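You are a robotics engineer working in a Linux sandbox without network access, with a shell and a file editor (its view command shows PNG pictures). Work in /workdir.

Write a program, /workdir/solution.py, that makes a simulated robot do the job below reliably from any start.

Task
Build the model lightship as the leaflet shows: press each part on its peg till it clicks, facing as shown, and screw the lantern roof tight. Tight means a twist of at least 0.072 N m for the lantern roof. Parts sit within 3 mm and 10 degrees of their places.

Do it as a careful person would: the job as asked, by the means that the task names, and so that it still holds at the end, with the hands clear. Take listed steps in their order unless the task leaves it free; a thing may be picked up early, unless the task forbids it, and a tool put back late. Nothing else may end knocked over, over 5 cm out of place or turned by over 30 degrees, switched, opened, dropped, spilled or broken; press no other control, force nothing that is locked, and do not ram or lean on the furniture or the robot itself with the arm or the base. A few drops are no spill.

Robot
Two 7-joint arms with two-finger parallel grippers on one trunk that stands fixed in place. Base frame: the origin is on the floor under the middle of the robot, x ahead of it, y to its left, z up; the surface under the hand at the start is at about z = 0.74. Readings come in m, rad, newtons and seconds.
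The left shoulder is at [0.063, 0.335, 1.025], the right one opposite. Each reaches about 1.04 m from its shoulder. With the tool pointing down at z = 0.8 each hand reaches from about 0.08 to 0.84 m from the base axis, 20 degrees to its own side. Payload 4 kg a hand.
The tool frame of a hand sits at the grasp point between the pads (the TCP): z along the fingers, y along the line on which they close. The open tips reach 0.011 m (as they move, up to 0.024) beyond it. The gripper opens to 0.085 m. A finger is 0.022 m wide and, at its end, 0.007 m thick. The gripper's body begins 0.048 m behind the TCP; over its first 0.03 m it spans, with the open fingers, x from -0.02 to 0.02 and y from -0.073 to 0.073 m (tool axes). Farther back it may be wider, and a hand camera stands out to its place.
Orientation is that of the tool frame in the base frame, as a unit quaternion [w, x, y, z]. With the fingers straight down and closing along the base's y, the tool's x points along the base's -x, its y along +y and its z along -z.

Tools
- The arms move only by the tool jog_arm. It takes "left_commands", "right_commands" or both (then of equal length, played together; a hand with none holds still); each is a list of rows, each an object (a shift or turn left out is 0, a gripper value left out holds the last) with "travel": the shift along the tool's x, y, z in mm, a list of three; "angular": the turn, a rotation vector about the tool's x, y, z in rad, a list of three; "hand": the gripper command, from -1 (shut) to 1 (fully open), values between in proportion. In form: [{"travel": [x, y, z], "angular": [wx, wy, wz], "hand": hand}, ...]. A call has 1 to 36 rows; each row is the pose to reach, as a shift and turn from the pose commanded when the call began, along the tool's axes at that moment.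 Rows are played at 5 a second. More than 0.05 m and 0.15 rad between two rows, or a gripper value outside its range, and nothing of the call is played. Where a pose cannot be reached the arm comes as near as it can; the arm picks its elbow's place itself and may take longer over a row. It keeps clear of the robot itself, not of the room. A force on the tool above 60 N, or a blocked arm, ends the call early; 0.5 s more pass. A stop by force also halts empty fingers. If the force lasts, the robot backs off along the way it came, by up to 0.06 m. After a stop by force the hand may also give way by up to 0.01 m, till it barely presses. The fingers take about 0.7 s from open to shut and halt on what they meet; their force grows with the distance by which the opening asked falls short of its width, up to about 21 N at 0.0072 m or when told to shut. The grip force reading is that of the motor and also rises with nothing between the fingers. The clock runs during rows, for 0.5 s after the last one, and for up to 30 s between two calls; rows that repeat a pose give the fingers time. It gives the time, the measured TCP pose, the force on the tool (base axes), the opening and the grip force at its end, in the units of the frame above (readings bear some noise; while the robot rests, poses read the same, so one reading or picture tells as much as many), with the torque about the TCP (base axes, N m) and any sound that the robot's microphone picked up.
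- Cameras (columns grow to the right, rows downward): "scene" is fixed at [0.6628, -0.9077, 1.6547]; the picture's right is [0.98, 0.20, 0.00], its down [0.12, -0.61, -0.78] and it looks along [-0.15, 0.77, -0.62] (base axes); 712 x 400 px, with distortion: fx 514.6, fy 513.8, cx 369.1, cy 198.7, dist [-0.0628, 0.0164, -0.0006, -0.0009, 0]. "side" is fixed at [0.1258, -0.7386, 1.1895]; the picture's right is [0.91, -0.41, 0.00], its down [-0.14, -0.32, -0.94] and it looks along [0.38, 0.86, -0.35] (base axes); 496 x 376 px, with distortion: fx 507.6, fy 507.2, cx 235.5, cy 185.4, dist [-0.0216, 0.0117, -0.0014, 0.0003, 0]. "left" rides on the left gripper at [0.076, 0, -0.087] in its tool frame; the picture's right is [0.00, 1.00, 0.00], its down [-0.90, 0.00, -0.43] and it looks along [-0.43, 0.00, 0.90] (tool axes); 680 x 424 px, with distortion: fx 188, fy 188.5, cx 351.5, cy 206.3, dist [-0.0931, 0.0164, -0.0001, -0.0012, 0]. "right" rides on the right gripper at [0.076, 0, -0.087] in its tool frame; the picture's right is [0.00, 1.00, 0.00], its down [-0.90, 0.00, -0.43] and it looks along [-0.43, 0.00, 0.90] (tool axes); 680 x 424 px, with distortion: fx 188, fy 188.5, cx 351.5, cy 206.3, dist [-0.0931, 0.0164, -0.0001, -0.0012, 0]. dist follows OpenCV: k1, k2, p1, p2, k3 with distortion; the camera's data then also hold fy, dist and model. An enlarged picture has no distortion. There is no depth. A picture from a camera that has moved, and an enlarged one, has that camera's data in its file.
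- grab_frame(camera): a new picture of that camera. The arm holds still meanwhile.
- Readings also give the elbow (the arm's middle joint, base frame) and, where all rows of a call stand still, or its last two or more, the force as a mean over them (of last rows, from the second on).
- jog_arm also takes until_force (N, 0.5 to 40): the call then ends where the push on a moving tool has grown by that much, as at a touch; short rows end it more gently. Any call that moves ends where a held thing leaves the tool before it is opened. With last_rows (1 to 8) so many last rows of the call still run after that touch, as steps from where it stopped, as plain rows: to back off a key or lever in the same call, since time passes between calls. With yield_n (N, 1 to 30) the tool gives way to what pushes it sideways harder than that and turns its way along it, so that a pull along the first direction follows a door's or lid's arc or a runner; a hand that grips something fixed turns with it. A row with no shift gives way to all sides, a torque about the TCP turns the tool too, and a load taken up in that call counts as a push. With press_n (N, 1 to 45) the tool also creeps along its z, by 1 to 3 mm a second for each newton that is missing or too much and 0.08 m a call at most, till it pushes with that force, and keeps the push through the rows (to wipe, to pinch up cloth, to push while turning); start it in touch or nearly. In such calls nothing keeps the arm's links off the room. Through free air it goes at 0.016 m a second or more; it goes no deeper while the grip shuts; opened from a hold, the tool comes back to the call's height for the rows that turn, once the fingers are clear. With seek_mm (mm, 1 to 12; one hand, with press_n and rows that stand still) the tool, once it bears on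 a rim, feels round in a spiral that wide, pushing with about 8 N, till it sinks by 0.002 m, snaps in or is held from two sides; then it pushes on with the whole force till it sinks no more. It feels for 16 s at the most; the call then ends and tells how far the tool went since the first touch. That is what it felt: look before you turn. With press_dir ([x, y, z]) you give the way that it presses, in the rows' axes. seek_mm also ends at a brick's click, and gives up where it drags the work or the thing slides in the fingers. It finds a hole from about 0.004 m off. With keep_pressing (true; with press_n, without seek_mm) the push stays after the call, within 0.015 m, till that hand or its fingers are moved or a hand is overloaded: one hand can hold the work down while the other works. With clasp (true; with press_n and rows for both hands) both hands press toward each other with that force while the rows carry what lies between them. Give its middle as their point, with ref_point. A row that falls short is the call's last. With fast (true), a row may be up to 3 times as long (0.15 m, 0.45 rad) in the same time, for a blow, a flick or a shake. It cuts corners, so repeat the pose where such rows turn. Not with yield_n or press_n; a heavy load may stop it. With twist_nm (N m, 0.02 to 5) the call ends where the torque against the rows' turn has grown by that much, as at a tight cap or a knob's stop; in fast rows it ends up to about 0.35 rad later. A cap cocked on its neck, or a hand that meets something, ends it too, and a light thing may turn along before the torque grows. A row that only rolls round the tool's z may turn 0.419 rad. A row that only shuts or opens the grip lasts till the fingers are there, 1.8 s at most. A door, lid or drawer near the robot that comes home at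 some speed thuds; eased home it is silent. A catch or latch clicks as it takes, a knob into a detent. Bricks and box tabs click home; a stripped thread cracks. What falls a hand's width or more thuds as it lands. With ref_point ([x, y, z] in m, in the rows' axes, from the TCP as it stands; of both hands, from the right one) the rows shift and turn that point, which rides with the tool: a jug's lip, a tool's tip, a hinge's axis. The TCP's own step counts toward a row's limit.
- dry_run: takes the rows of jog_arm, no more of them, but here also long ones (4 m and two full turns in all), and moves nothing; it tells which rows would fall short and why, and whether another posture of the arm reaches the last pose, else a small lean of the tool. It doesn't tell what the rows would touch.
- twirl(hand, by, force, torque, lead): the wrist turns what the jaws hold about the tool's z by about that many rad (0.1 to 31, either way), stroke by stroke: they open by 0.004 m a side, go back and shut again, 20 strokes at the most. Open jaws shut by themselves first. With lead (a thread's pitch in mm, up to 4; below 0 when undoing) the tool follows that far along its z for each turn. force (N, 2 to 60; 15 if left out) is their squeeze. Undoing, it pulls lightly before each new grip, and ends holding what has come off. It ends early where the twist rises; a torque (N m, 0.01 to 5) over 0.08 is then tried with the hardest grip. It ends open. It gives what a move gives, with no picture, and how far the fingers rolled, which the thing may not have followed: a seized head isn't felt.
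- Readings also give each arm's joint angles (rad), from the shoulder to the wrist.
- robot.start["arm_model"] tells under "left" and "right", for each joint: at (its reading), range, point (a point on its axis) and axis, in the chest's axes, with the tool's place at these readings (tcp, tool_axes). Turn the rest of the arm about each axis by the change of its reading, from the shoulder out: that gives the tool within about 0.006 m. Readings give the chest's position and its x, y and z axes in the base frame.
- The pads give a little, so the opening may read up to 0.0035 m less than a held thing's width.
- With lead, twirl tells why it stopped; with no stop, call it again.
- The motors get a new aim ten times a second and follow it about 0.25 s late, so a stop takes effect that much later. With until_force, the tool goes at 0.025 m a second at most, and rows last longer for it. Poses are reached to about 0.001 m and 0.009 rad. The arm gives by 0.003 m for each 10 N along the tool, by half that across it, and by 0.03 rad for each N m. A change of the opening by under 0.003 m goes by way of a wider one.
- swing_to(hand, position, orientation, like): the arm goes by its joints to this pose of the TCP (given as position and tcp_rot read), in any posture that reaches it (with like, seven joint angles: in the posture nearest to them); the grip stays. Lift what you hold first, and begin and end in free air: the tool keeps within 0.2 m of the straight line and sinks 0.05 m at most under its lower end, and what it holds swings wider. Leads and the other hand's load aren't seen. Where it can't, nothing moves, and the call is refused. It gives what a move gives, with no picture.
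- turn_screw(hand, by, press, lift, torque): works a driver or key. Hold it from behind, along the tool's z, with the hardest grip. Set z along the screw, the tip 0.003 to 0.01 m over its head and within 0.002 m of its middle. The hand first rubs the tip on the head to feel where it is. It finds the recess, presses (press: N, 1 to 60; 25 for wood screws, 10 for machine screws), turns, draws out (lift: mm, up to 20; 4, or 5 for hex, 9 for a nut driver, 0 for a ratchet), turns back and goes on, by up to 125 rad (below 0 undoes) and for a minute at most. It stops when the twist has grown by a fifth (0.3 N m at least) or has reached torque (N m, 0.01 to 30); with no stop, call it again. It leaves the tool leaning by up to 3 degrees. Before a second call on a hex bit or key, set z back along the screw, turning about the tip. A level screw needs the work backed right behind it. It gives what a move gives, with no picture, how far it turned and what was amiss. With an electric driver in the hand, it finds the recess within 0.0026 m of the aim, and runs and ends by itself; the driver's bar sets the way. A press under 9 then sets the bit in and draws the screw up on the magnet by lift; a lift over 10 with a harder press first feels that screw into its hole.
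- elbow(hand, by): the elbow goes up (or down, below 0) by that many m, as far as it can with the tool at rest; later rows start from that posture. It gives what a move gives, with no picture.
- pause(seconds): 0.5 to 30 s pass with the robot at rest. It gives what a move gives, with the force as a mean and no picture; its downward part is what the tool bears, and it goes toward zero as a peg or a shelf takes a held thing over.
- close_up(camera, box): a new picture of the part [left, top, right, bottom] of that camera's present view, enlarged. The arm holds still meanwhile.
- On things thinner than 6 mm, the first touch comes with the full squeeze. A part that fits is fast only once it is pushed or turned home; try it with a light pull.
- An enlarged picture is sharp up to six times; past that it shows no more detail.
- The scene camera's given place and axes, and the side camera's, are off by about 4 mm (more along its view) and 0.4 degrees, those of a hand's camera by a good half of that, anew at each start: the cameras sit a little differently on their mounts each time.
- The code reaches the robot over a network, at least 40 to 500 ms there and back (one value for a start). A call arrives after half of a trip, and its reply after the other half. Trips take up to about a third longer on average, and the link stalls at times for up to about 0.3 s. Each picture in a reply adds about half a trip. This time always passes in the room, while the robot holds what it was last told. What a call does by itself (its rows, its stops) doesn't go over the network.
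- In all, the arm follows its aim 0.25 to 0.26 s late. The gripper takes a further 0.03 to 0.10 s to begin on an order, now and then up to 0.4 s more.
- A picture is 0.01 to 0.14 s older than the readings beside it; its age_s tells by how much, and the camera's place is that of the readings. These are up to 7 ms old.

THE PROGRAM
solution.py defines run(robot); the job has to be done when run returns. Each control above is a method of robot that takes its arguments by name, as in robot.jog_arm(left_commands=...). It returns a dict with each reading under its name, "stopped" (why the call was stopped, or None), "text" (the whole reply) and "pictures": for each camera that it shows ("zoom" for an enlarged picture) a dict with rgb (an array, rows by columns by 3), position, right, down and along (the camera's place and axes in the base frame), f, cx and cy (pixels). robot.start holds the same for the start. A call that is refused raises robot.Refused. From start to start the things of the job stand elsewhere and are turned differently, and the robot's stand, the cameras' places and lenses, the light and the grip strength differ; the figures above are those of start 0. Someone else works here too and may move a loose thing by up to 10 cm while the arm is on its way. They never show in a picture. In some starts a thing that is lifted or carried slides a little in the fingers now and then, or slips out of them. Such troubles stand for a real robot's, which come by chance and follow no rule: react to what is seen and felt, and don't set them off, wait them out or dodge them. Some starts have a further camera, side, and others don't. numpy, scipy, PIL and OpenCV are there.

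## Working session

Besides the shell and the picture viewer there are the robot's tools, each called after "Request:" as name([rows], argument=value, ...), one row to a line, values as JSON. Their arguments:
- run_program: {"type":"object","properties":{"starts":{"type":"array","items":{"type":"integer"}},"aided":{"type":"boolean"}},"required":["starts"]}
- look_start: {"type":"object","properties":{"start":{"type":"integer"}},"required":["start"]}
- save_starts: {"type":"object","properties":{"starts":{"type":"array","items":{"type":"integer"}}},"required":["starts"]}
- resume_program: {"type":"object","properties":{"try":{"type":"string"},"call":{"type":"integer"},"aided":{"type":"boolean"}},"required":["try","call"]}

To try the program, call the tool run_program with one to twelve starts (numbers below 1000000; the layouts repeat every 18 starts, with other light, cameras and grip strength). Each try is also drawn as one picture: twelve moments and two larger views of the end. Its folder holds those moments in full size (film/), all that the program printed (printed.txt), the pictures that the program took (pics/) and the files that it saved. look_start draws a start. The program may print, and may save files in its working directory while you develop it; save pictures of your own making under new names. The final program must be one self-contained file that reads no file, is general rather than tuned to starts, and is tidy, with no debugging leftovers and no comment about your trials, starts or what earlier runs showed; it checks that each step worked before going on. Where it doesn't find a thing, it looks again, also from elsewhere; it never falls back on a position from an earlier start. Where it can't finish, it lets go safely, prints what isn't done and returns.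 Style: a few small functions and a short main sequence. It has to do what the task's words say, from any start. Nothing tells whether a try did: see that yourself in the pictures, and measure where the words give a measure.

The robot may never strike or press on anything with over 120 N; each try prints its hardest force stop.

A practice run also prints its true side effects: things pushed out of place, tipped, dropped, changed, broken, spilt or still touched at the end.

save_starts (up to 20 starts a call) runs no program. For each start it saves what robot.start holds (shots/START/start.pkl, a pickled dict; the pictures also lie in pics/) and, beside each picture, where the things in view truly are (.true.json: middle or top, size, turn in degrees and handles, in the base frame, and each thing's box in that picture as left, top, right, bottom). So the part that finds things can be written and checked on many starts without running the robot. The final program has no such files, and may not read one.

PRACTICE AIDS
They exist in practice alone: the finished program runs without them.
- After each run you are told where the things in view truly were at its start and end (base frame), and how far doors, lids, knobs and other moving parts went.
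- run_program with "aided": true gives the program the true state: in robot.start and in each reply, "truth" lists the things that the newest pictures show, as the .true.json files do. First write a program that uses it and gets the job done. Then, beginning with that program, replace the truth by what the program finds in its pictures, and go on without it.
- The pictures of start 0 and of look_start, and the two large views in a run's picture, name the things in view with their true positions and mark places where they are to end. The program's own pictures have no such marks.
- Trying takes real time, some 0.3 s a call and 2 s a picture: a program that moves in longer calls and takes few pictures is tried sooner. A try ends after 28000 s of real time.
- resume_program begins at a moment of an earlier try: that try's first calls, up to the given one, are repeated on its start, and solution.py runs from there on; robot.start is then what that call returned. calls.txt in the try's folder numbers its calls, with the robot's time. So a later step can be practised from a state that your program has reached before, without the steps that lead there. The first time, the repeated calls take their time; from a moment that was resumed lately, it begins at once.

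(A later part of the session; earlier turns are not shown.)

```bash
cd /workdir && ls && cat cfg.json && cat tmp/exp.py && cat mk.sh && wc -l src/*.py harness.py
```

```text
allfake.sh
ba.py
cfg.json
colours.py
dev.py
ed.py
exp1.py
exp2.py
exp3.py
fake.py
fit3.py
fit3b.py
fithull.py
fithull2.py
fitparts.py
harness.py
lay.py
lib0.py
mk.sh
mkfound.py
mont.py
pads.py
pfit.py
pics
runfake.py
runs
short.sh
shots
solution.py
src
src_old1
src_old2
src_old3
start0
tground.py
tmp
tplan.py
tsearch.py
v
{"try":"022_start41","call":288,"exp":"/workdir/tmp/exp.py","order":["buoy","ventilator","beacon lens","railed gallery","funnel","fog horn","lifeboat","light tower","mast"]}
def experiment(robot,hands,scene):
    order=[KINDS[n] for n in CTX['order']]; steps=list(scene.steps)
    views=[v for h in hands for v in survey(h,0)]
    scene.ways=lambda kind:[kind,*fallen(kind)] if kind in order else [kind]; globals()['DECKS']=()
    scene.find_parts(views); trace('scene',scene=scene); del scene.ways
    def stand(hands,scene):
        parts=scene.loose(scene.steps[0][0])
        part=max(parts,key=lambda p:p.kind.lean)
        if not part.kind.lean and CTX.get('seen'): return True
        keep=[p for p in parts if p is not part]; real=scene.loose; scene.loose=lambda k:[part]
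        CTX['seen']=False
        def pk(hand,part,grasp):
            if part.kind.lean: return pick(hand,part,grasp)
            CTX['seen']=True; raise StopIteration
        pick=pick_up; globals()['pick_up']=pk
        try: fetch_next(hands,scene)
        except StopIteration: pass
        finally: globals()['pick_up']=pick; del scene.loose
    for kind in order:
        scene.steps=[s for s in steps if s[0] is kind][:1]+steps; scene.mishaps=1; CTX['seen']=False; print('#########',kind.name)
        try:
            for go in range(7):
                checkpoint(hands,scene)
                if stand(hands,scene): print('STANDS'); break
        except (Mishap,ValueError) as m: print('mishap',m); free_hands(hands,scene)
    park(hands,scene)
    for h in hands: survey(h,0)
cd /workdir; cat src/*.py harness.py > solution.py; echo "${1:-{\}}" > cfg.json; cat cfg.json; python -c "import solution"
  170 src/a_geom.py
  162 src/b_models.py
  272 src/c_fit.py
  170 src/d_hand.py
  182 src/e_scene.py
  161 src/f_plan.py
  105 src/g_look.py
  209 src/h_work.py
   44 src/z_main.py
  104 harness.py
 1579 total
```

```bash
cd /workdir && cat src/a_geom.py src/b_models.py
```

```text
from contextlib import suppress
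from dataclasses import dataclass, replace
from functools import lru_cache, partial
from itertools import product
from operator import attrgetter, itemgetter

import cv2
import numpy as np
from scipy.spatial import ConvexHull, cKDTree
from scipy.spatial.transform import Rotation

MM = 0.001
TABLE = 0.74


# ---------------------------------------------------------------- poses

def pose(position=(0, 0, 0), turn=(0, 0, 0)):
    """A 4x4 pose from a position and a rotation vector or matrix."""
    T = np.eye(4)
    T[:3, :3] = turn if np.ndim(turn) == 2 else Rotation.from_rotvec(turn).as_matrix()
    T[:3, 3] = position
    return T


def upright(position, yaw=0.0):
    return pose(position, (0, 0, yaw))


def apply(T, points):
    return np.asarray(points) @ T[:3, :3].T + T[:3, 3]


def inverse(T):
    return pose(-T[:3, :3].T @ T[:3, 3], T[:3, :3].T)


def rotvec(T):
    return Rotation.from_matrix(T[:3, :3]).as_rotvec()


def yaw_of(T):
    return np.arctan2(T[1, 0], T[0, 0])


def lean_of(T):
    return np.arccos(np.clip(T[2, 2], -1, 1))


def wrap(angle, period=2 * np.pi):
    return (angle + period / 2) % period - period / 2


def nudged(T, step):
    """T shifted by step[:3] and turned about its own origin by step[3:] (base axes)."""
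    return pose(T[:3, 3] + step[:3], pose(turn=step[3:])[:3, :3] @ T[:3, :3])


# ---------------------------------------------------------------- shapes (sizes in mm)

def lathe(colour, *profile, at=(0, 0, 0), axis="z", sides=32):
    """A convex solid of revolution from (radius, height) pairs."""
    a = np.arange(sides) * 2 * np.pi / sides
    points = np.vstack([np.c_[r * np.cos(a), r * np.sin(a), np.full(sides, h)] for r, h in profile])
    return colour, np.roll(points, {"z": 0, "x": 1, "y": 2}[axis], axis=1) + at


def circle(radius, z):
    """A mere line: the rim of a hole, a band or a rail."""
    return lathe("line", (radius, z), (radius, z + 0.01))


def block(colour, length, width, low, high, at=(0, 0), corner=0.0, bevel=0.0):
    """A box with rounded upright corners and a bevelled top."""
    a = np.concatenate([np.linspace(0, np.pi / 2, 5) + k * np.pi / 2 for k in range(4)])
    signs = np.repeat([[1, 1], [-1, 1], [-1, -1], [1, -1]], 5, axis=0)
    rings = [np.c_[signs * (np.array([length, width]) / 2 - corner - inset) + corner * np.c_[np.cos(a), np.sin(a)] + at,
                   np.full(20, z)] for inset, z in ((0, low), (0, high - bevel), (bevel, high))]
    return colour, np.vstack(rings)


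def slab(colour, *layers):
    """A convex solid through (half outline, height) layers, mirrored about its long axis."""
    return colour, np.array([(x, side * y, z) for outline, z in layers for x, y in outline for side in (1, -1)], float)


def shifted(solids, offset):
    return [(colour, points + offset) for colour, points in solids]


def thinned(rows, most):
    return rows if len(rows) <= most else rows[np.linspace(0, len(rows) - 1, most).astype(int)]


class Shape:
    """Coloured convex solids, with points on their edges and faces to compare with pictures."""

    def __init__(self, *solids):
        hulls = [ConvexHull(points * MM) for _, points in solids]
        painted = [(colour, self.skin_points(hull)) for hull, (colour, _) in zip(hulls, solids) if colour != "line"]
        self.solids = solids
        self.colours = sorted({colour for colour, _ in solids})
        self.edges = np.vstack([self.edge_points(hull) for hull in hulls])
        self.skin = np.vstack([np.c_[skin, np.full(len(skin), self.colours.index(colour))]
                               [(colour != "glass") | (np.abs(skin[:, 5]) < 0.5)] for colour, skin in painted])
        self.opaque = [(np.unique(hull.equations.round(7), axis=0), hull.min_bound, hull.max_bound)
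                       for hull, (colour, _) in zip(hulls, solids) if colour not in ("glass", "line")]
        corners = np.vstack([hull.points for hull in hulls])
        self.corners = corners[ConvexHull(corners).vertices]
        self.low, self.high = corners.min(0), corners.max(0)
        self.middle, self.radius = (self.low + self.high) / 2, np.linalg.norm(self.high - self.low) / 2
        self.spread = np.linalg.norm(corners[:, :2], axis=1).max()
        self.centre = np.average([hull.points.mean(0) for hull in hulls], 0, [hull.volume for hull in hulls])
        self.grain = max(2 * MM, min(self.spread / 9, np.min(self.high - self.low) / 5))

    @staticmethod
    def edge_points(hull):
        """Rows of point, direction, the normals of the two faces that meet there, and a lot number."""
        face, corner = np.nonzero(hull.neighbors > np.arange(len(hull.neighbors))[:, None])
        normals = np.c_[hull.equations[face, :3], hull.equations[hull.neighbors[face, corner], :3]]
        a, b = (hull.points[hull.simplices[face, (corner + k) % 3]] for k in (1, 2))
        length = np.linalg.norm(b - a, axis=1)
        counts = np.ceil(length / MM).astype(int) * (np.sum(normals[:, :3] * normals[:, 3:], axis=1) < 0.9999)
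        i = np.repeat(np.arange(len(counts)), counts)
        share = (np.arange(len(i)) - (counts.cumsum() - counts)[i] + 0.5) / counts[i]
        lots = np.arange(len(i)) * 0.618 % 1 * MM * counts[i] / length[i]
        return np.c_[a[i] + (b - a)[i] * share[:, None], (b - a)[i] / length[i, None], normals[i], lots]

    @staticmethod
    def skin_points(hull):
        """Rows of point and normal, spread evenly over the faces."""
        corners = hull.points[hull.simplices]
        areas = np.linalg.norm(np.cross(corners[:, 1] - corners[:, 0], corners[:, 2] - corners[:, 0]), axis=1).cumsum()
        count = int(np.clip(areas[-1] / 2 / (2 * MM) ** 2, 8, 6000))
        faces = np.searchsorted(areas, (np.arange(count) + 0.5) / count * areas[-1])
        shares = np.random.default_rng(0).dirichlet([1, 1, 1], count)
        return np.c_[np.einsum("nk,nkj->nj", shares, corners[faces]), hull.equations[faces, :3]]

    def hides(self, points, eye, grow=-0.2 * MM):
        """Which points lie in or behind this shape as seen from the eye (all in its own frame)."""
        hidden = np.zeros(len(points), bool)
        sight = eye - points + 1e-9
        for planes, low, high in self.opaque:
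            ends = (low - MM - points) / sight, (high + MM - points) / sight
            near = np.flatnonzero(~hidden & (np.maximum(np.minimum(*ends).max(1), 0) < np.maximum(*ends).min(1)))
            rate = sight[near] @ planes[:, :3].T + 1e-12
            way = (grow - points[near] @ planes[:, :3].T - planes[:, 3]) / rate
            hidden[near] = np.where(rate < 0, way, 0).max(1).clip(0) < np.where(rate > 0, way, 1).min(1).clip(None, 1)
        return hidden

    def gap(self, points):
        """How near the points (in its own frame) come to this shape; below zero inside it."""
        gaps = [(points @ planes[:, :3].T + planes[:, 3]).max(1).min(initial=1.0) for planes, _, _ in self.opaque]
        return min(gaps, default=1.0)

    def outline(self, eye):
        """Points and directions on the outline and the sharp edges that face the eye."""
        e = self.edges
        sight = eye - e[:, :3]
        front = [np.einsum("ij,ij->i", sight, e[:, k:k + 3]) > 0 for k in (6, 9)]
        sharp = np.einsum("ij,ij->i", e[:, 6:9], e[:, 9:12]) < 0.6
        e = e[(front[0] != front[1]) | (front[0] & sharp)]
        sight = eye - e[:, :3]
        return e[np.linalg.norm(np.cross(sight, e[:, 3:6]), axis=1) > e[:, 12] * np.linalg.norm(sight, axis=1), :6]

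    def faces(self, eye):
        """Skin points that face the eye, about evenly spread in its picture."""
        sight = eye - self.skin[:, :3]
        facing = np.einsum("ij,ij->i", sight, self.skin[:, 3:6]) / np.linalg.norm(sight, axis=1)
        return self.skin[facing > 0.1 + 0.8 * (np.arange(len(facing)) * 0.618 % 1)]


# ---------------------------------------------------------------- the kit and the gripper (sizes in mm)

def round_peg(radius, low, high, x, y=0):
    return lathe("grey", (radius, low), (radius, high - 0.8), (radius - 0.7, high), at=(x, y, 0), sides=16)


def flat_peg(length, width, low, high, x, y=0):
    return block("grey", length, width, low, high, at=(x, y), bevel=0.7)


def cowl(colour, *profile):
    return lathe(colour, *profile, axis="x", at=(0, 0, 25.55))


SHEER = np.c_[[-188.7, -183.7, -170.6, -150, -110, -50, 20, 70, 110, 145, 172, 189],
              [6.05, 17, 29.1, 37.1, 41.5, 42.9, 43, 39.9, 32.8, 23.2, 11.5, 2]]
DECK = np.c_[[-186.7, -182, -169.5, -149.5, -109.9, -50, 19.9, 69.8, 109.6, 144.3, 171.1, 187],
             [5.6, 15.8, 27.4, 35.1, 39.5, 40.9, 41, 37.9, 30.8, 21.3, 9.7, 0.9]]
HULL = Shape(
    block("black", 420.3, 134.4, 0, 10.5, corner=24.6, bevel=1.5), block("sea", 412.7, 126.3, 10, 13.8, corner=22),
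    slab("red", (SHEER * [0.94, 0.84], 11), (SHEER, 49.9)), slab("wood", (DECK, 48), (DECK, 50)),
    round_peg(2.93, 50, 61.7, -168.7), round_peg(2.93, 50, 61.7, 111.2), round_peg(5.5, 50, 60.8, 24.5),
    round_peg(2.8, 13.8, 21.2, 170.7, -44.6), flat_peg(30, 9.8, 50, 57.8, -56), flat_peg(4.6, 9.3, 50, 56.7, 146.8),
    *[flat_peg(13.4, 4, 50, 55.3, -128.6, side * 19.9) for side in (1, -1)],
    *[flat_peg(4.4, 4.4, 50, 57.2, 71.8, side * 20.2) for side in (1, -1)])
DECKS = (13.8, 50, 72)
LEAFLET = Shape(slab("white", ([(0, 210), (196, 210)], 0), ([(0, 210)], 3), ([(150, 210), (154, 210)], 265)))
RACK = Shape(block("wood", 90, 26, 0, 6))
BOAT = np.array([(end * x, y) for end in (1, -1) for x, y in ((22.4, 1.3), (19.1, 4.2), (12.3, 6.6), (4.5, 7.8))])


@dataclass(frozen=True, eq=False)
class Kind:
    """A kind of part: its shape, the turn after which it looks alike (0 if round), and how to hold it.

    A grip is the direction in which the fingers close, the width there and its middle along the part's x.
    The finger tips go as low as the first of the heights that is free. A fallen part is a kind of its own,
    whose top leans over toward its x by that angle.
    """
    name: str
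    shape: Shape
    period: float
    grips: tuple
    heights: tuple
    lean: float = 0.0


WINDLASS = Kind("windlass", Shape(
    block("black", 16, 24, 0, 10.4, corner=3),
    lathe("black", (5, -2.6), (6, -1.6), (6, 1.6), (5, 2.6), axis="y", at=(0, 0, 14.1)),
    lathe("black", (3.1, -11), (3.1, 11), axis="y", at=(0, 0, 14.1)),
    *[lathe("black", (1.2, end * 5.6), (5, end * 12), axis="y", at=(0, 0, 14.1)) for end in (1, -1)]),
    np.pi, ((0, 16, 0), (90, 24, 0)), (3,))
DECKHOUSE = Kind("deckhouse", Shape(
    block("white", 84, 40, 0, 21, corner=3), block("sage", 83.6, 39.6, 20, 22, corner=3),
    flat_peg(4.4, 4.4, 21, 28.3, -29.3), round_peg(3.75, 21, 29.7, -4), flat_peg(8, 10.5, 21, 29.3, 25)),
    2 * np.pi, ((90, 40, 0),), (4,))
VENTILATOR = Kind("ventilator", Shape(
    lathe("white", (6.5, 0), (6.5, 21.7)), cowl("white", (3, -6.45), (5.45, -3), (6.2, 1.4), (5.2, 6.1)),
    cowl("white", (4.4, -4.3), (8, 7.1))),
    2 * np.pi, ((0, 13.6, 0.3), (90, 13, -8)), (11,))
LIFEBOAT = Kind("lifeboat", Shape(
    slab("orange", (BOAT * [0.76, 0.8], 0), (BOAT, 12.5), (BOAT * [0.82, 0.3], 15)), block("brown", 14, 4.2, -0.05, 1)),
    np.pi, ((90, 15.6, 0),), (3,))
HORN = Kind("fog horn", Shape(
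    lathe("blue", (6.5, 0), (6.5, 21.2)), cowl("blue", (3, 6.5), (5.5, 3), (6, -6.1), (5, -11)),
    cowl("blue", (3.1, -0.2), (8.9, -12))),
    2 * np.pi, ((0, 18.5, -2.75), (90, 13, 6.5)), (11,))
FUNNEL = Kind("funnel", Shape(
    lathe("yellow", (9.5, 0), (9.5, 33.5)), lathe("black", (9.5, 33.5), (9.5, 41.2)),
    lathe("tan", (9.5, 41.2), (9.5, 41.8)), lathe("black", (7.7, 41), (7.7, 42.2))),
    0, ((0, 19, 0),), (16, 24))
WHEELHOUSE = Kind("wheelhouse", Shape(
    block("brown", 23, 31, 0, 21, corner=2), block("white", 26, 34, 20, 22, corner=1)),
    np.pi, ((90, 34, 0), (0, 26, 0)), (4,))
TOWER = Kind("light tower", Shape(
    lathe("red", (15.3, 0), (10.3, 69)), lathe("white", (13.35, 28), (11.97, 47)),
    lathe("grey", (4.85, 68), (4.85, 76)), lathe("grey", (1.95, 75), (1.95, 107))),
    0, ((0, 24.5, 0),), (40, 52))
GALLERY = Kind("railed gallery", Shape(
    lathe("black", (23, 0), (23, 3.8)), lathe("black", (10, 3), (10, 6.5)), circle(5.6, 6.5), circle(23, 11.2)),
    0, ((0, 46, 0),), (2,))
LENS = Kind("beacon lens", Shape(
    lathe("yellow", (6, 0), (7.9, 4), (7.9, 15), (6, 19)), lathe("black", (2.3, 18), (2.3, 19.1))),
    0, ((0, 15.6, 0),), (9,))
SLEEVE = Kind("lantern sleeve", Shape(
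    lathe("glass", (12.7, 0), (12.7, 26)), circle(12.7, 0), circle(12.7, 24)),
    0, ((0, 25, 0),), (14,))
ROOF = Kind("lantern roof", Shape(
    lathe("red", (14.8, 0), (14.8, 9.1), (4, 19.2)), lathe("red", (4, 18), (2.9, 24))),
    0, ((0, 29.6, 0),), (2,))
BUOY = Kind("buoy", Shape(
    lathe("green", (9, 0), (9, 10.7), (3, 27.6)), lathe("green", (2.9, 26), (2.9, 31.7))),
    0, ((0, 18, 0),), (3,))
MAST = Kind("mast", Shape(
    lathe("tan", (7, 0), (7, 17.6)), lathe("tan", (3.2, 17), (1.85, 107.7)), lathe("white", (6, 77.6), (6, 83.7))),
    0, ((0, 12, 0),), (66,))

# The leaflet's steps: a part and where its foot ends in the hull's frame. All parts face the bow.
STEPS = [
    (WINDLASS, (146.8, 0, 50)), (DECKHOUSE, (-56, 0, 50)),
    (VENTILATOR, (71.8, 20.2, 50)), (VENTILATOR, (71.8, -20.2, 50)),
    (LIFEBOAT, (-128.6, 19.9, 50)), (LIFEBOAT, (-128.6, -19.9, 50)),
    (HORN, (-85.3, 0, 72)), (FUNNEL, (-60, 0, 72)), (WHEELHOUSE, (-31, 0, 72)), (TOWER, (24.5, 0, 50)),
    (GALLERY, (24.5, 0, 120)), (LENS, (24.5, 0, 126.8)), (SLEEVE, (24.5, 0, 124)), (ROOF, (24.5, 0, 150)),
    (BUOY, (170.7, -44.6, 13.8)), (MAST, (-168.7, 0, 50)), (MAST, (111.2, 0, 50))]
SLIDING = (GALLERY, LENS, SLEEVE)
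# The deckhouse and its parts are pressed from above: the fingers' opening, and the x and height of the spot.
CROWNS = {HORN: (0, 3, 31), FUNNEL: (0, 0, 42), WHEELHOUSE: (0, 0, 22), DECKHOUSE: (28, -4, 22)}
PLAINEST_FIRST = (DECKHOUSE, MAST, GALLERY, WHEELHOUSE, LIFEBOAT, ROOF, TOWER, LENS, FUNNEL, BUOY, HORN, VENTILATOR,
                  WINDLASS, SLEEVE)


def alike(kind, T):
    """The poses in which the part stands just as it does at T."""
    return [T @ pose(turn=(0, 0, yaw)) for yaw in np.arange(0, 6.28, kind.period or np.pi / 12)]


@lru_cache(maxsize=None)
def fallen(kind):
    """A kind for each of the other ways in which the part can lie still."""
    planes = ConvexHull(kind.shape.corners - kind.shape.centre).equations
    kinds, known = [], [(0, 0, 1), (0, 0, -1 if kind in (LENS, SLEEVE) else 1)]
    for plane in planes[np.argsort(-planes[:, 3])]:
        up, height = -plane[:3], -plane[3]
        if (planes @ [*(-height * up), 1]).max() < 1e-6 and np.max(known @ up) < 0.92:
            known += [apply(T, up) for T in alike(kind, np.eye(4))]
            across = np.cross(up, [0, 0, 1]) + [0, 1e-4, 0]
            turn = np.array([np.cross(across, up), across, up * np.linalg.norm(across)]) / np.linalg.norm(across)
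            rest = pose(([0, 0, height] - turn @ kind.shape.centre) / MM, turn)
            shape = Shape(*[(colour, apply(rest, points)) for colour, points in kind.shape.solids])
            feet = shape.corners[shape.corners[:, 2] < 0.3 * MM, 0]
            width = np.ptp(shape.skin[np.abs(shape.skin[:, 0]) < 9 * MM, 1]) / MM
            if min(feet.max(), -feet.min()) > 0.2 * height:
                kinds.append(Kind(kind.name, shape, 2 * np.pi, ((90, width, 0), (90, width, 6)), (1.5,), lean_of(rest)))
    return kinds


def tip_of(opening):
    """How far the finger tips reach beyond the TCP at this opening."""
    return np.sqrt(0.0571 ** 2 - (opening / 2 - 0.0049) ** 2) - 0.032


@lru_cache(maxsize=None)
def fingers(opening_mm):
    """The fingers with their links, in the tool's frame."""
    w, tip = opening_mm / 2, tip_of(opening_mm * MM) / MM
    pad = (w, tip), (w + 8, tip), (w + 8, tip - 38), (w, tip - 38)
    knuckle = (w + 5, tip - 17), (w + 14, tip - 24), (w + 32, tip - 47), (w + 32, tip - 57), (w + 2, tip - 50)
    links = (w + 2, tip - 42), (w + 14, tip - 40), (w + 32, tip - 50), (70, -90), (25, -90), (7, -77)
    return Shape(*[("black", np.array([(x, side * y, z) for x in (half, -half) for y, z in outline]))
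                   for half, outline in ((11, pad), (13.5, knuckle), (19.5, links)) for side in (1, -1)])


PAD = [(side * (6 + 4.9 * np.cos(a)), 6 + 4.9 * np.sin(a)) for side in (1, -1) for a in np.linspace(0, np.pi / 2, 7)]
OPEN_PADS = Shape(*[("black", np.array([(x, side * y, z) for x, z in PAD + [(10.9, -26.4), (-10.9, -26.4)] for y in ys]))
                    for side in (1, -1) for ys in ((42.6, 44.1), (42.6, 49.25))])
WRIST = Shape(block("black", 62, 76, -150, -63, corner=15), lathe("white", (47, -360), (47, -125), sides=12),
              block("black", 38, 34, -125, -80, at=(82, 0)), block("black", 125, 40, -135, -108, at=(2, 0)),
              block("black", 30, 40, -135, -82, at=(-47, 0)), block("white", 60, 96, -170, -128, at=(56, 0)))
```

```bash
cd /workdir && cat src/c_fit.py src/d_hand.py
```

```text
# ---------------------------------------------------------------- fitting shapes to pictures

# A colour is a stretch of log(red / green), log(yellow / blue) and a range of log brightness.
COLOURS = {
    "black": ((-0.06, 0), (0.02, 0.03), 0, 4.3), "grey": ((0, -0.02), (0.04, 0.12), 4.0, 5.3),
    "white": ((-0.06, 0.02), (0.05, 0.13), 4.3, 6), "brown": ((0, 0), (0.35, 0.6), 0, 4.4),
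    "red": ((0.45, 0.3), (1.3, 0.85), 0, 5), "orange": ((0.38, 0.65), (0.56, 1.1), 3.5, 5.2),
    "yellow": ((0.13, 0.58), (0.2, 1.5), 3.3, 5.4), "green": ((-0.42, 0.21), (-1.05, 0.09), 0, 4.5),
    "blue": ((-0.3, -0.42), (-0.6, -0.8), 0, 4.8), "sea": ((-0.12, -0.1), (-0.62, -0.5), 4.0, 5.1),
    "sage": ((-0.2, 0.05), (-0.28, 0.04), 4.0, 5), "tan": ((0.17, 0.52), (0.28, 0.76), 3.4, 4.9),
    "wood": ((0.12, 0.3), (0.22, 0.52), 4.3, 5.4), "mat": ((-0.26, 0.02), (-0.42, -0.03), 3.7, 4.9),
    "glass": ((-0.14, -0.05), (0.08, 0.22), 3.8, 5.1), "slate": ((-0.11, -0.15), (-0.15, -0.2), 3.9, 4.7)}


class View:
    """An enlarged (undistorted) picture and the pose of the camera that took it."""

    def __init__(self, picture, mount=np.eye(4), cast=(0, 0, 0)):
        u, _, vt = np.linalg.svd(np.array([picture["right"], picture["down"], picture["along"]], float).T)
        self.given = pose(picture["position"], u @ vt)
        self.camera = self.given @ mount
        self.f, self.centre = picture["f"], np.array([picture["cx"], picture["cy"]])
        self.rgb = np.asarray(picture["rgb"])
        self.size = np.array(self.rgb.shape[1::-1])
        smooth = cv2.GaussianBlur(self.rgb.astype(np.float32), (0, 0), 0.9)
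        self.tone = cv2.transform(np.sqrt(smooth / 255), np.array([[1 / 3] * 3, [1, -1, 0], [0.4, 0.4, -0.8]]))
        self.chroma = cv2.transform(np.log(smooth + 10), np.array([[1, -1, 0], [0.5, 0.5, -1], [1 / 3] * 3]))
        self.chroma -= np.float32(cast)
        self.layers = {}

    @property
    def eye(self):
        return self.camera[:3, 3]

    def pixels(self, points):
        q = apply(inverse(self.camera), points)
        return q[..., :2] / np.maximum(q[..., 2:], 1e-4) * self.f + self.centre

    def on_plane(self, pixels, z):
        q = (np.asarray(pixels, float) - self.centre) / self.f
        ray = np.concatenate([q, np.ones_like(q[..., :1])], -1) @ self.camera[:3, :3].T
        return self.eye + ray * ((z - self.eye[2]) / ray[..., 2:])

    def scale(self, point):
        """Pixels to a metre at that point."""
        return self.f / max(apply(inverse(self.camera), point)[2], 0.01)

    def shows(self, pixels, margin=2):
        return ((pixels > margin) & (pixels < self.size - 1 - margin)).all(-1)

    def coloured(self, colour):
        """How like that colour each pixel is, from 0 to 1."""
        a, b, dark, bright = map(np.float32, COLOURS[colour])
        red, yellow, light = cv2.split(self.chroma)
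        red, yellow, (dr, dy) = red - a[0], yellow - a[1], b - a
        share = ((red * dr + yellow * dy) / (dr ** 2 + dy ** 2)).clip(0, 1)
        off = (red - share * dr) ** 2 + (yellow - share * dy) ** 2 + (0.4 * (light - light.clip(dark, bright))) ** 2
        return 1 / (1 + (off / 0.1 ** 2) ** 2)

    def layer(self, name, shrink):
        """A colour's map, or that of the edges' directions (as doubled angles), at a smaller size."""
        if (name, shrink) not in self.layers:
            image = self.tone if name == "edges" else self.coloured(name)
            image = cv2.resize(image, None, fx=1 / shrink, fy=1 / shrink, interpolation=cv2.INTER_AREA)
            if name == "edges":
                x, y = (cv2.Sobel(image, -1, *order, scale=1 / 8) for order in ((1, 0), (0, 1)))
                xx, yy, xy = (x * x).sum(2), (y * y).sum(2), (x * y).sum(2)
                image = cv2.GaussianBlur(np.dstack([xx - yy, 2 * xy]) / (xx + yy + 0.018 ** 2)[..., None], (0, 0), 0.6)
            self.layers[name, shrink] = image
        return self.layers[name, shrink]

    def probe(self, name, points, shifts, grain):
        """That layer at each of the points under each of the shifts."""
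        shrink = 2 ** (round(2 * np.log2(max(grain * self.scale(points[0]), 1))) / 2)
        x, y, z = (np.add.outer(a, b, dtype=np.float32) for a, b in zip(
            apply(inverse(self.camera), points).T, self.camera[:3, :3].T @ shifts.T))
        u, v = (c / z * float(self.f / shrink) + float((m + 0.5) / shrink - 0.5) for c, m in zip((x, y), self.centre))
        return cv2.remap(self.layer(name, shrink), u, v, cv2.INTER_LINEAR)


def sample(image, pixels):
    pixels = pixels.astype(np.float32)
    return cv2.remap(image, pixels[..., 0], pixels[..., 1], cv2.INTER_LINEAR, borderMode=cv2.BORDER_REPLICATE)


def in_sight(view, shape, T, rows, covers, most):
    """Those of the rows (which begin with a point of the shape) that the view shows."""
    rows = thinned(rows[view.shows(view.pixels(apply(T, rows[:, :3])))], 3 * most)
    for cover, place, grow in [(shape, T, -0.15 * MM)] + [(cover, place, 0.5 * MM) for cover, place in covers]:
        rows = rows[~cover.hides(apply(inverse(place) @ T, rows[:, :3]), apply(inverse(place), view.eye), grow)]
    return thinned(rows, most)


def seen_edges(view, shape, T, covers=(), most=500):
    return in_sight(view, shape, T, shape.outline(apply(inverse(T), view.eye)), covers, most)


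def drawn(view, edges, T):
    """Those edge points in the base frame, as pixels, and their normals in the picture."""
    points = apply(T, edges[:, :3])
    pixels = view.pixels(points)
    ahead = view.pixels(apply(T, edges[:, :3] + MM * edges[:, 3:])) - pixels
    return points, pixels, ahead[:, ::-1] * [1, -1] / np.linalg.norm(ahead, axis=1, keepdims=True)


def edge_offsets(view, pixels, normals, reach):
    """How far along each normal the picture's nearest clear edge lies, and how clear it is (0 to 1)."""
    steps = np.arange(-np.ceil(reach) - 2, np.ceil(reach) + 3)
    along = normals[:, None, ::-1] * [1, -1]
    lines = pixels[:, None] + steps[:, None] * normals[:, None]
    tone = sum(sample(view.tone, lines + k * along) for k in (-1.2, 0, 1.2)) / 3
    slope = np.linalg.norm(tone[:, 2:] - tone[:, :-2], axis=2) / 2
    before, here, after = slope[:, :-2], slope[:, 1:-1], slope[:, 2:]
    merit = here / (here + 0.03) * (here >= np.maximum(before, after)) * np.exp(-(steps[2:-2] / reach) ** 2)
    best = np.arange(len(pixels)), merit.argmax(1)
    bend = np.minimum(before[best] - 2 * here[best] + after[best], -1e-9)
    offsets = steps[2:-2][best[1]] + np.clip((before[best] - after[best]) / (2 * bend), -0.5, 0.5)
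    return offsets, (merit[best] > 0) * here[best] ** 2 / (here[best] ** 2 + 0.008 ** 2)


def evidence(view, edges, T, reach):
    """Normal equations for the shift and turn that would lay the edges on the picture's, and each edge's weight."""
    if not len(edges):
        return np.zeros((6, 6)), np.zeros(6), np.zeros(0)
    points, pixels, normals = drawn(view, edges, T)
    scale = view.scale(points.mean(0))
    reach = max(reach * scale, 2.0)
    offsets, clear = edge_offsets(view, pixels, normals, reach)
    weights = clear / (1 + (offsets / (0.45 * reach)) ** 2) ** 2
    q = apply(inverse(view.camera), points)
    pushes = np.c_[normals, -np.sum(normals * q[:, :2] / q[:, 2:], axis=1)] * view.f / q[:, 2:] @ view.camera[:3, :3].T
    J = np.c_[pushes, np.cross(points - T[:3, 3], pushes)]
    noise = max(0.4 * MM * scale, 1.0)
    return J.T * weights @ J / noise ** 2, J.T @ (weights * offsets) / noise ** 2, weights


def difference(T, start):
    return np.r_[T[:3, 3] - start[:3, 3], rotvec(T @ inverse(start))]


def leeway(shift, turn, axes=np.eye(3)):
    """How firmly a pose is known, from its likely shifts (mm) and turns (rad) along those axes."""
    both = np.kron(np.eye(2), axes)
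    return both @ np.diag(np.r_[np.multiply(shift, MM), turn] ** -2.0) @ both.T


def standing(turn=0.5):
    return leeway((10, 10, 0.02), (1e-4, 1e-4, turn))


def fit(views, shape, T, firmness, covers=(), reach=1.5 * MM):
    """Move a shape onto the edges in the views."""
    start = T
    for spans in np.geomspace(reach, 0.25 * MM, 9).reshape(3, 3):
        seen = [seen_edges(view, shape, T, covers) for view in views]
        for span in spans:
            H, g = firmness, firmness @ difference(start, T)
            for view, edges in zip(views, seen):
                more = evidence(view, edges, T, span)
                H, g = H + more[0], g + more[1]
            T = nudged(T, np.linalg.solve(H, g))
    return T


def support(view, shape, T, covers=()):
    """The share of the shape's edges that the view bears out."""
    weights = evidence(view, seen_edges(view, shape, T, covers), T, 0.3 * MM)[2]
    return weights.sum() / max(len(weights), 30)


# ---------------------------------------------------------------- searching pictures for shapes

def edge_match(views, shape, T, shifts, grain, covers):
    """How well the pictures' edges follow the shape's under each shift; edges that all run one way count less."""
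    total, count = np.zeros(len(shifts)), 0
    for view in views:
        points, _, normals = drawn(view, seen_edges(view, shape, T, covers, 120), T)
        if len(points):
            a, b = np.float32(normals).T
            doubled, seen = np.c_[a * a - b * b, 2 * a * b], view.probe("edges", points, shifts, grain)
            agreement = (seen @ doubled[:, :, None]).sum(0)
            total += agreement[:, 0] - 0.6 * np.linalg.norm(seen.sum(0) - agreement * doubled.mean(0), axis=1)
            count += len(points)
    return total.clip(0) / max(count, 30)


def colour_match(views, shape, T, shifts, grain, covers):
    """How much of the shape has its own colour in the pictures under each shift."""
    total, count = np.full(len(shifts), 0.8), 2
    for view in views:
        faces = in_sight(view, shape, T, shape.faces(apply(inverse(T), view.eye)), covers, 60)
        for index in np.unique(faces[:, 6]):
            points = apply(T, faces[faces[:, 6] == index, :3])
            total += view.probe(shape.colours[int(index)], points, shifts, grain).sum(0)
        count += len(faces)
    return total / count


def match(views, shape, T, shifts, grain, covers=(), least_colour=0.0):
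    colours = colour_match(views, shape, T, shifts, grain, covers)
    edges = edge_match(views, shape, T, shifts, grain, covers) if colours.max() > least_colour else 0
    return colours * (0.1 + edges)


def lattice(*reaches, step):
    """Points a step apart that reach that far each way along x, y and z."""
    axes = [np.arange(-(reach // step), reach // step + 1) * step for reach in (*reaches, 0)[:3]]
    return np.stack(np.meshgrid(*axes), -1).reshape(-1, 3)


def sweep(views, shape, T, reach, turn, covers=(), axes=np.eye(3)):
    """The best match within that reach along the axes and that turn about the upright, from coarse to fine."""
    step = max(reach) / 12
    while True:
        step = max(step, 0.5 * MM)
        shifts = lattice(*reach, step=step) @ axes.T
        count = min(int(np.ceil(turn * shape.spread / (2 * step))), 12)
        poses = [nudged(T, np.r_[0, 0, 0, 0, 0, yaw]) for yaw in np.linspace(-turn, turn, 2 * count + 1)]
        scores = np.array([match(views, shape, turned, shifts, 0.7 * step, covers) for turned in poses])
        i, k = np.unravel_index(scores.argmax(), scores.shape)
        T = nudged(poses[i], np.r_[shifts[k], 0, 0, 0])
        if step == 0.5 * MM:
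            return T
        reach, turn, step = np.minimum(reach, 2.1 * step), turn / max(count, 2), step / 2.5


def likeness(views, shape, T, covers=()):
    """How well the pictures bear the shape out at that pose."""
    return match(views, shape, T, np.zeros((1, 3)), 0.6 * MM, covers)[0]


def facing_views(views, point):
    """The three views that show the point nearest to their middle."""
    offsets = np.array([np.abs(view.pixels(point) / view.size - 0.5).max() for view in views])
    return [views[i] for i in np.argsort(offsets)[:3] if offsets[i] < 0.46]


def polish(views, shape, T, reach, turn, covers):
    """The best pose near a rough one, after how well the shape shows there and stands out from its ground."""
    views = facing_views(views, apply(T, shape.middle))
    T = fit(views, shape, sweep(views, shape, T, (reach, reach), turn, covers), standing(turn + 1e-4), covers, MM)
    around = 2.2 * shape.spread * np.array([upright((0, 0, 0), a)[:3, 0] for a in np.arange(8) * np.pi / 4])
    return likeness(views, shape, T, covers) * (1 - colour_match(views, shape, T, around, 2 * MM, covers).mean()), T


def search(views, shape, stances, middle, reach, possible, covers=(), most=5):
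    """The likeliest poses of the shape at the possible spots round that middle, each with its likeness.

    Stances are its ways to stand, as poses over the base frame's origin.
    """
    step = shape.grain
    tile, rows = lattice(16.5 * step, 16.5 * step, step=step), []
    for centre in middle + lattice(*np.add(reach, 16 * step), step=33 * step):
        shifts = tile[possible(centre + tile)]
        seen = facing_views(views, centre + apply(stances[0], shape.middle))[:2]
        for i, stance in enumerate(stances if seen and len(shifts) else ()):
            scores = match(seen, shape, pose(centre) @ stance, shifts, 0.7 * step, covers, least_colour=0.3)
            if i == 0 and scores.max() < 0.03:
                break
            rows += [(scores[k], i, *(centre + shifts[k])) for k in np.argsort(-scores)[:40]]
    rows, found = np.array(sorted(rows, reverse=True)).reshape(-1, 5), []
    while len(rows) and len(found) < most:
        here, guesses = np.linalg.norm(rows[:, 2:] - rows[0, 2:], axis=1) < 0.8 * shape.spread + 5 * MM, []
        for T in (pose(spot) @ stances[int(i)] for _, i, *spot in rows[here]):
            if len(guesses) < 3 and all(np.linalg.norm(difference(T, guess)[3:]) > 0.6 for guess in guesses):
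                guesses.append(T)
        turn = 0.3 * (len(stances) > 1)
        found.append(max((polish(views, shape, T, 3 * step, turn, covers) for T in guesses), key=itemgetter(0)))
        rows = rows[~here]
    return sorted(found, key=itemgetter(0), reverse=True)


# ---------------------------------------------------------------- moving a hand

UPPER_ARM, FOREARM, WRIST_TO_TCP, FULL_OPENING = 0.421, 0.314, 0.309, 0.085
CAMERA = pose([0.0758, 0, -0.0868], [-0.3488, -0.3488, 1.5427])
TUCK = [0.2, 0, 0.4, 0, -0.3, 0, 0.2]  # a change of the joints that swivels the elbow to the right


class Mishap(Exception):
    """Something did not go as planned, and calls for a fresh look and another go."""


def pointing(heading, tilt=0.0):
    """The tool pointing down with its camera toward the heading, the fingers tilted that way."""
    return Rotation.from_euler("ZXY", [heading, np.pi, tilt]).as_matrix()


def raised(T, by):
    return pose(T[:3, 3] + [0, 0, by], T[:3, :3])


class Hand:
    """One arm with its gripper, its camera and the part that it holds."""

    def __init__(self, robot, side):
        self.robot, self.side, self.sign = robot, side, 1 if side == "left" else -1
        self.shoulder = np.array(robot.start["chest position"]) + robot.start["arm_model"][side]["point"][1]
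        self.home, self.other_home = (pose([0.36, 0.36 * s - 0.02, 1.08], pointing(0)) for s in (self.sign, -self.sign))
        self.lens, self.mount, self.cast, self.bias = robot.start["pictures"][side], None, None, np.zeros(6)
        self.part, self.held, self.grasp, self.heard = None, None, None, ""
        self.note(robot.start)

    def note(self, reply):
        w, x, y, z = reply[self.side + "_tcp_rot"]
        self.reading = pose(reply[self.side + "_position"], Rotation.from_quat([x, y, z, w]).as_matrix())
        self.opening, self.reply = reply[self.side + "_opening"], reply
        self.heard += str(reply.get("heard") or "")
        if self.part:
            self.part.pose = self.tool @ self.held
            if self.opening < 2 * MM:
                raise Mishap(f"the {self.part.kind.name} slipped out of the fingers")
        return reply["stopped"]

    @property
    def tool(self):
        return nudged(self.reading, self.bias)

    def hold(self, part, T):
        """Take note that the hand holds this part, at that pose."""
        self.part, part.pose, self.held = part, T, inverse(self.tool) @ T
        self.grasp.tool = inverse(self.held)

    def fingers(self):
        return fingers(round(self.opening / MM)), self.tool

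    def bearing(self, tool):
        """The direction from the shoulder to the wrist, and the wrist's offset from the shoulder."""
        arm = apply(tool, [0, 0, -WRIST_TO_TCP]) - self.shoulder
        return np.arctan2(arm[1], arm[0]), arm

    def forearm(self, tool):
        """The forearm's axes in this pose, with the elbow up."""
        bearing, arm = self.bearing(tool)
        span = np.linalg.norm(arm)
        bend = np.arccos(np.clip((FOREARM ** 2 + span ** 2 - UPPER_ARM ** 2) / (2 * FOREARM * span), -1, 1))
        return Rotation.from_euler("ZY", [bearing, bend - np.arcsin(arm[2] / span)]).as_matrix()

    def strain(self, tool):
        """How near the arm is to a limit, or to the other arm at its home, in this pose: 1 and more is too much."""
        x, y, z = (self.forearm(tool).T @ tool[:3, :3]).T
        arm, other = self.bearing(tool)[1], (self.other_home[:3, 3] - self.shoulder)[:2]
        apart = min(np.linalg.norm(other - arm[:2] * min(1, other @ arm[:2] / (arm[:2] @ arm[:2]))),
                    np.linalg.norm((self.other_home - tool)[:2, 3]))
        flex, twist, roll = np.arccos(z[0]), np.arctan2(z[1], -z[2]), np.arctan2(y[0], x[0])
        return max(abs(np.linalg.norm(arm) - 0.495) / 0.232, abs(flex - 1.05) / 0.92, abs(twist) / 1.3,
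                   abs(roll) / 2.75, 0.23 / (apart + MM), 0.2 / max(arm[0] + self.shoulder[0], MM))

    def swing(self, tool, like):
        """Go to the pose by the joints, in the posture nearest to those angles, if the arm can."""
        x, y, z, w = Rotation.from_matrix(tool[:3, :3]).as_quat().tolist()
        with suppress(self.robot.Refused):
            self.note(self.robot.swing_to(hand=self.side, position=tool[:3, 3].tolist(), orientation=[w, x, y, z], like=like))

    def unfold(self):
        """Swing home, into the posture with the elbow up."""
        self.swing(self.home, [0.15 + 0.05 * self.sign, 0.2, 0.1 + 0.1 * self.sign, 1.6, 0, 1.35, 0])

    def mind_elbow(self, ahead, wall):
        """Tuck the elbow in if it would near the wall on the left in that pose; raise it if it has swung aside."""
        top, top_ahead = (apply(T, [0, 0, -WRIST_TO_TCP]) - FOREARM * self.forearm(T)[:, 0] for T in (self.tool, ahead))
        aside, spare = self.reply[self.side + "_elbow"] - top, wall - 0.115 - top_ahead[1]
        if aside[1] > spare:
            self.swing(self.reading, np.add(self.reply[self.side + "_joint angles"], TUCK).tolist())
            trace("tuck", hand=self, aside=aside, top=top)  #D
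        elif np.linalg.norm(aside) > 0.11 and spare > 0:
            self.note(self.robot.elbow(hand=self.side, by=0.2))

    def between(self, a, b, step=45 * MM):
        """Poses along the straight way from a to b; the wrist rolls the way round that it can."""
        ends = []
        for T in (a, b):
            axis = np.cross([0, 0, -1], T[:3, 2])
            lean = axis / np.sinc(np.arccos(np.clip(-T[2, 2], -1, 1)) / np.pi)
            bearing = self.bearing(T)[0]
            ends.append(np.r_[T[:3, 3], lean, bearing + wrap(yaw_of(pose(turn=-lean) @ T) - bearing)])
        change = ends[1] - ends[0]
        count = int(max(np.linalg.norm(change[:3]) / step, np.linalg.norm(change[3:]) / 0.14)) + 1
        return [pose(p[:3], p[3:6]) @ pose(turn=pointing(p[6])) for p in np.linspace(*ends, count + 1)[1:]]

    def play(self, poses, opening=None, **options):
        """Go through the poses, a row each; returns why the arm stopped early, or None."""
        grip = {} if opening is None else {"hand": float(np.clip(2 * opening / FULL_OPENING - 1, -1, 1))}
        for first in range(0, len(poses), 21):
            steps = [inverse(self.tool) @ T for T in poses[first:first + 21]]
            rows = [{"travel": (T[:3, 3] / MM).tolist(), "angular": rotvec(T).tolist(), **grip} for T in steps]
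            if self.note(self.robot.jog_arm(**{self.side + "_commands": rows}, **options)):
                return self.reply["stopped"]
            if np.linalg.norm((self.tool - poses[first + len(rows) - 1])[:3, 3]) > 15 * MM:
                return "it fell short"
        return None

    def move(self, *targets, opening=None, step=45 * MM, **options):
        poses = []
        for a, b in zip((self.tool, *targets), targets):
            poses += self.between(a, b, step) + [b]
        return self.play(poses, opening, **options)

    def settle(self, target, point=(0, 0, 0), within=0.4 * MM):
        """Edge toward the target until that point of the tool stands over its place."""
        for _ in range(3):
            error = apply(target, point) - apply(self.tool, point)
            if np.linalg.norm(error[:2]) < within:
                break
            self.play([pose(0.45 * error) @ self.tool])

    def grip(self, opening):
        self.play([self.tool], opening)

    def shoot(self, box):
        return self.robot.close_up(camera=self.side, box=box)["pictures"]["zoom"]

    def look(self, points):
        """An enlarged picture that takes in the points, with the arm at rest."""
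        self.note(self.robot.pause(seconds=0.5))
        lens = self.lens
        q = apply(inverse(self.tool @ CAMERA @ self.mount), points)
        q = (q[:, :2] / q[:, 2:].clip(0.02)).clip(-1.6, 1.6)
        r2 = (q ** 2).sum(1, keepdims=True)
        pixels = q * (1 + lens["dist"][0] * r2 + lens["dist"][1] * r2 ** 2) * lens["f"] + [lens["cx"], lens["cy"]]
        size = np.array(lens["rgb"].shape[1::-1])
        half = size * np.clip((np.ptp(pixels, axis=0) / size).max(), 1 / 6, 0.9) / 2
        middle = ((pixels.min(0) + pixels.max(0)) / 2).clip(half, size - 1 - half)
        view = View(self.shoot(np.r_[middle - half, middle + half].round().astype(int).tolist()), self.mount, self.cast)
        self.bias = difference(view.given @ inverse(CAMERA), self.reading)
        self.note(self.reply | {"heard": None})
        return view

    def calibrate(self, of_table, of_fingers):
        """Learn the camera's colour cast from the green mat, and how it sits on its mount from the open fingers."""
        chroma = np.vstack([View(picture).chroma[::4, ::4].reshape(-1, 3) for picture in of_table])
        green = chroma[(chroma[:, 0] < -0.2) & (chroma[:, 1] - chroma[:, 0] > 0.2), :2]
        self.cast = (*(np.median(green, 0) - [-0.345, -0.005]), 0) if len(green) > 3000 else (0, 0, 0)
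        views = [View(picture) for picture in of_fingers]
        for view in views:
            view.camera = CAMERA
        shifts = lattice(9 * MM, 9 * MM, 9 * MM, step=MM)
        T = pose(shifts[edge_match(views, OPEN_PADS, np.eye(4), shifts, 0.7 * MM, ()).argmax()])
        T = fit(views, OPEN_PADS, T, leeway((3, 3, 3), (0.003,) * 3), reach=MM)
        self.mount = inverse(T @ CAMERA) @ CAMERA
```

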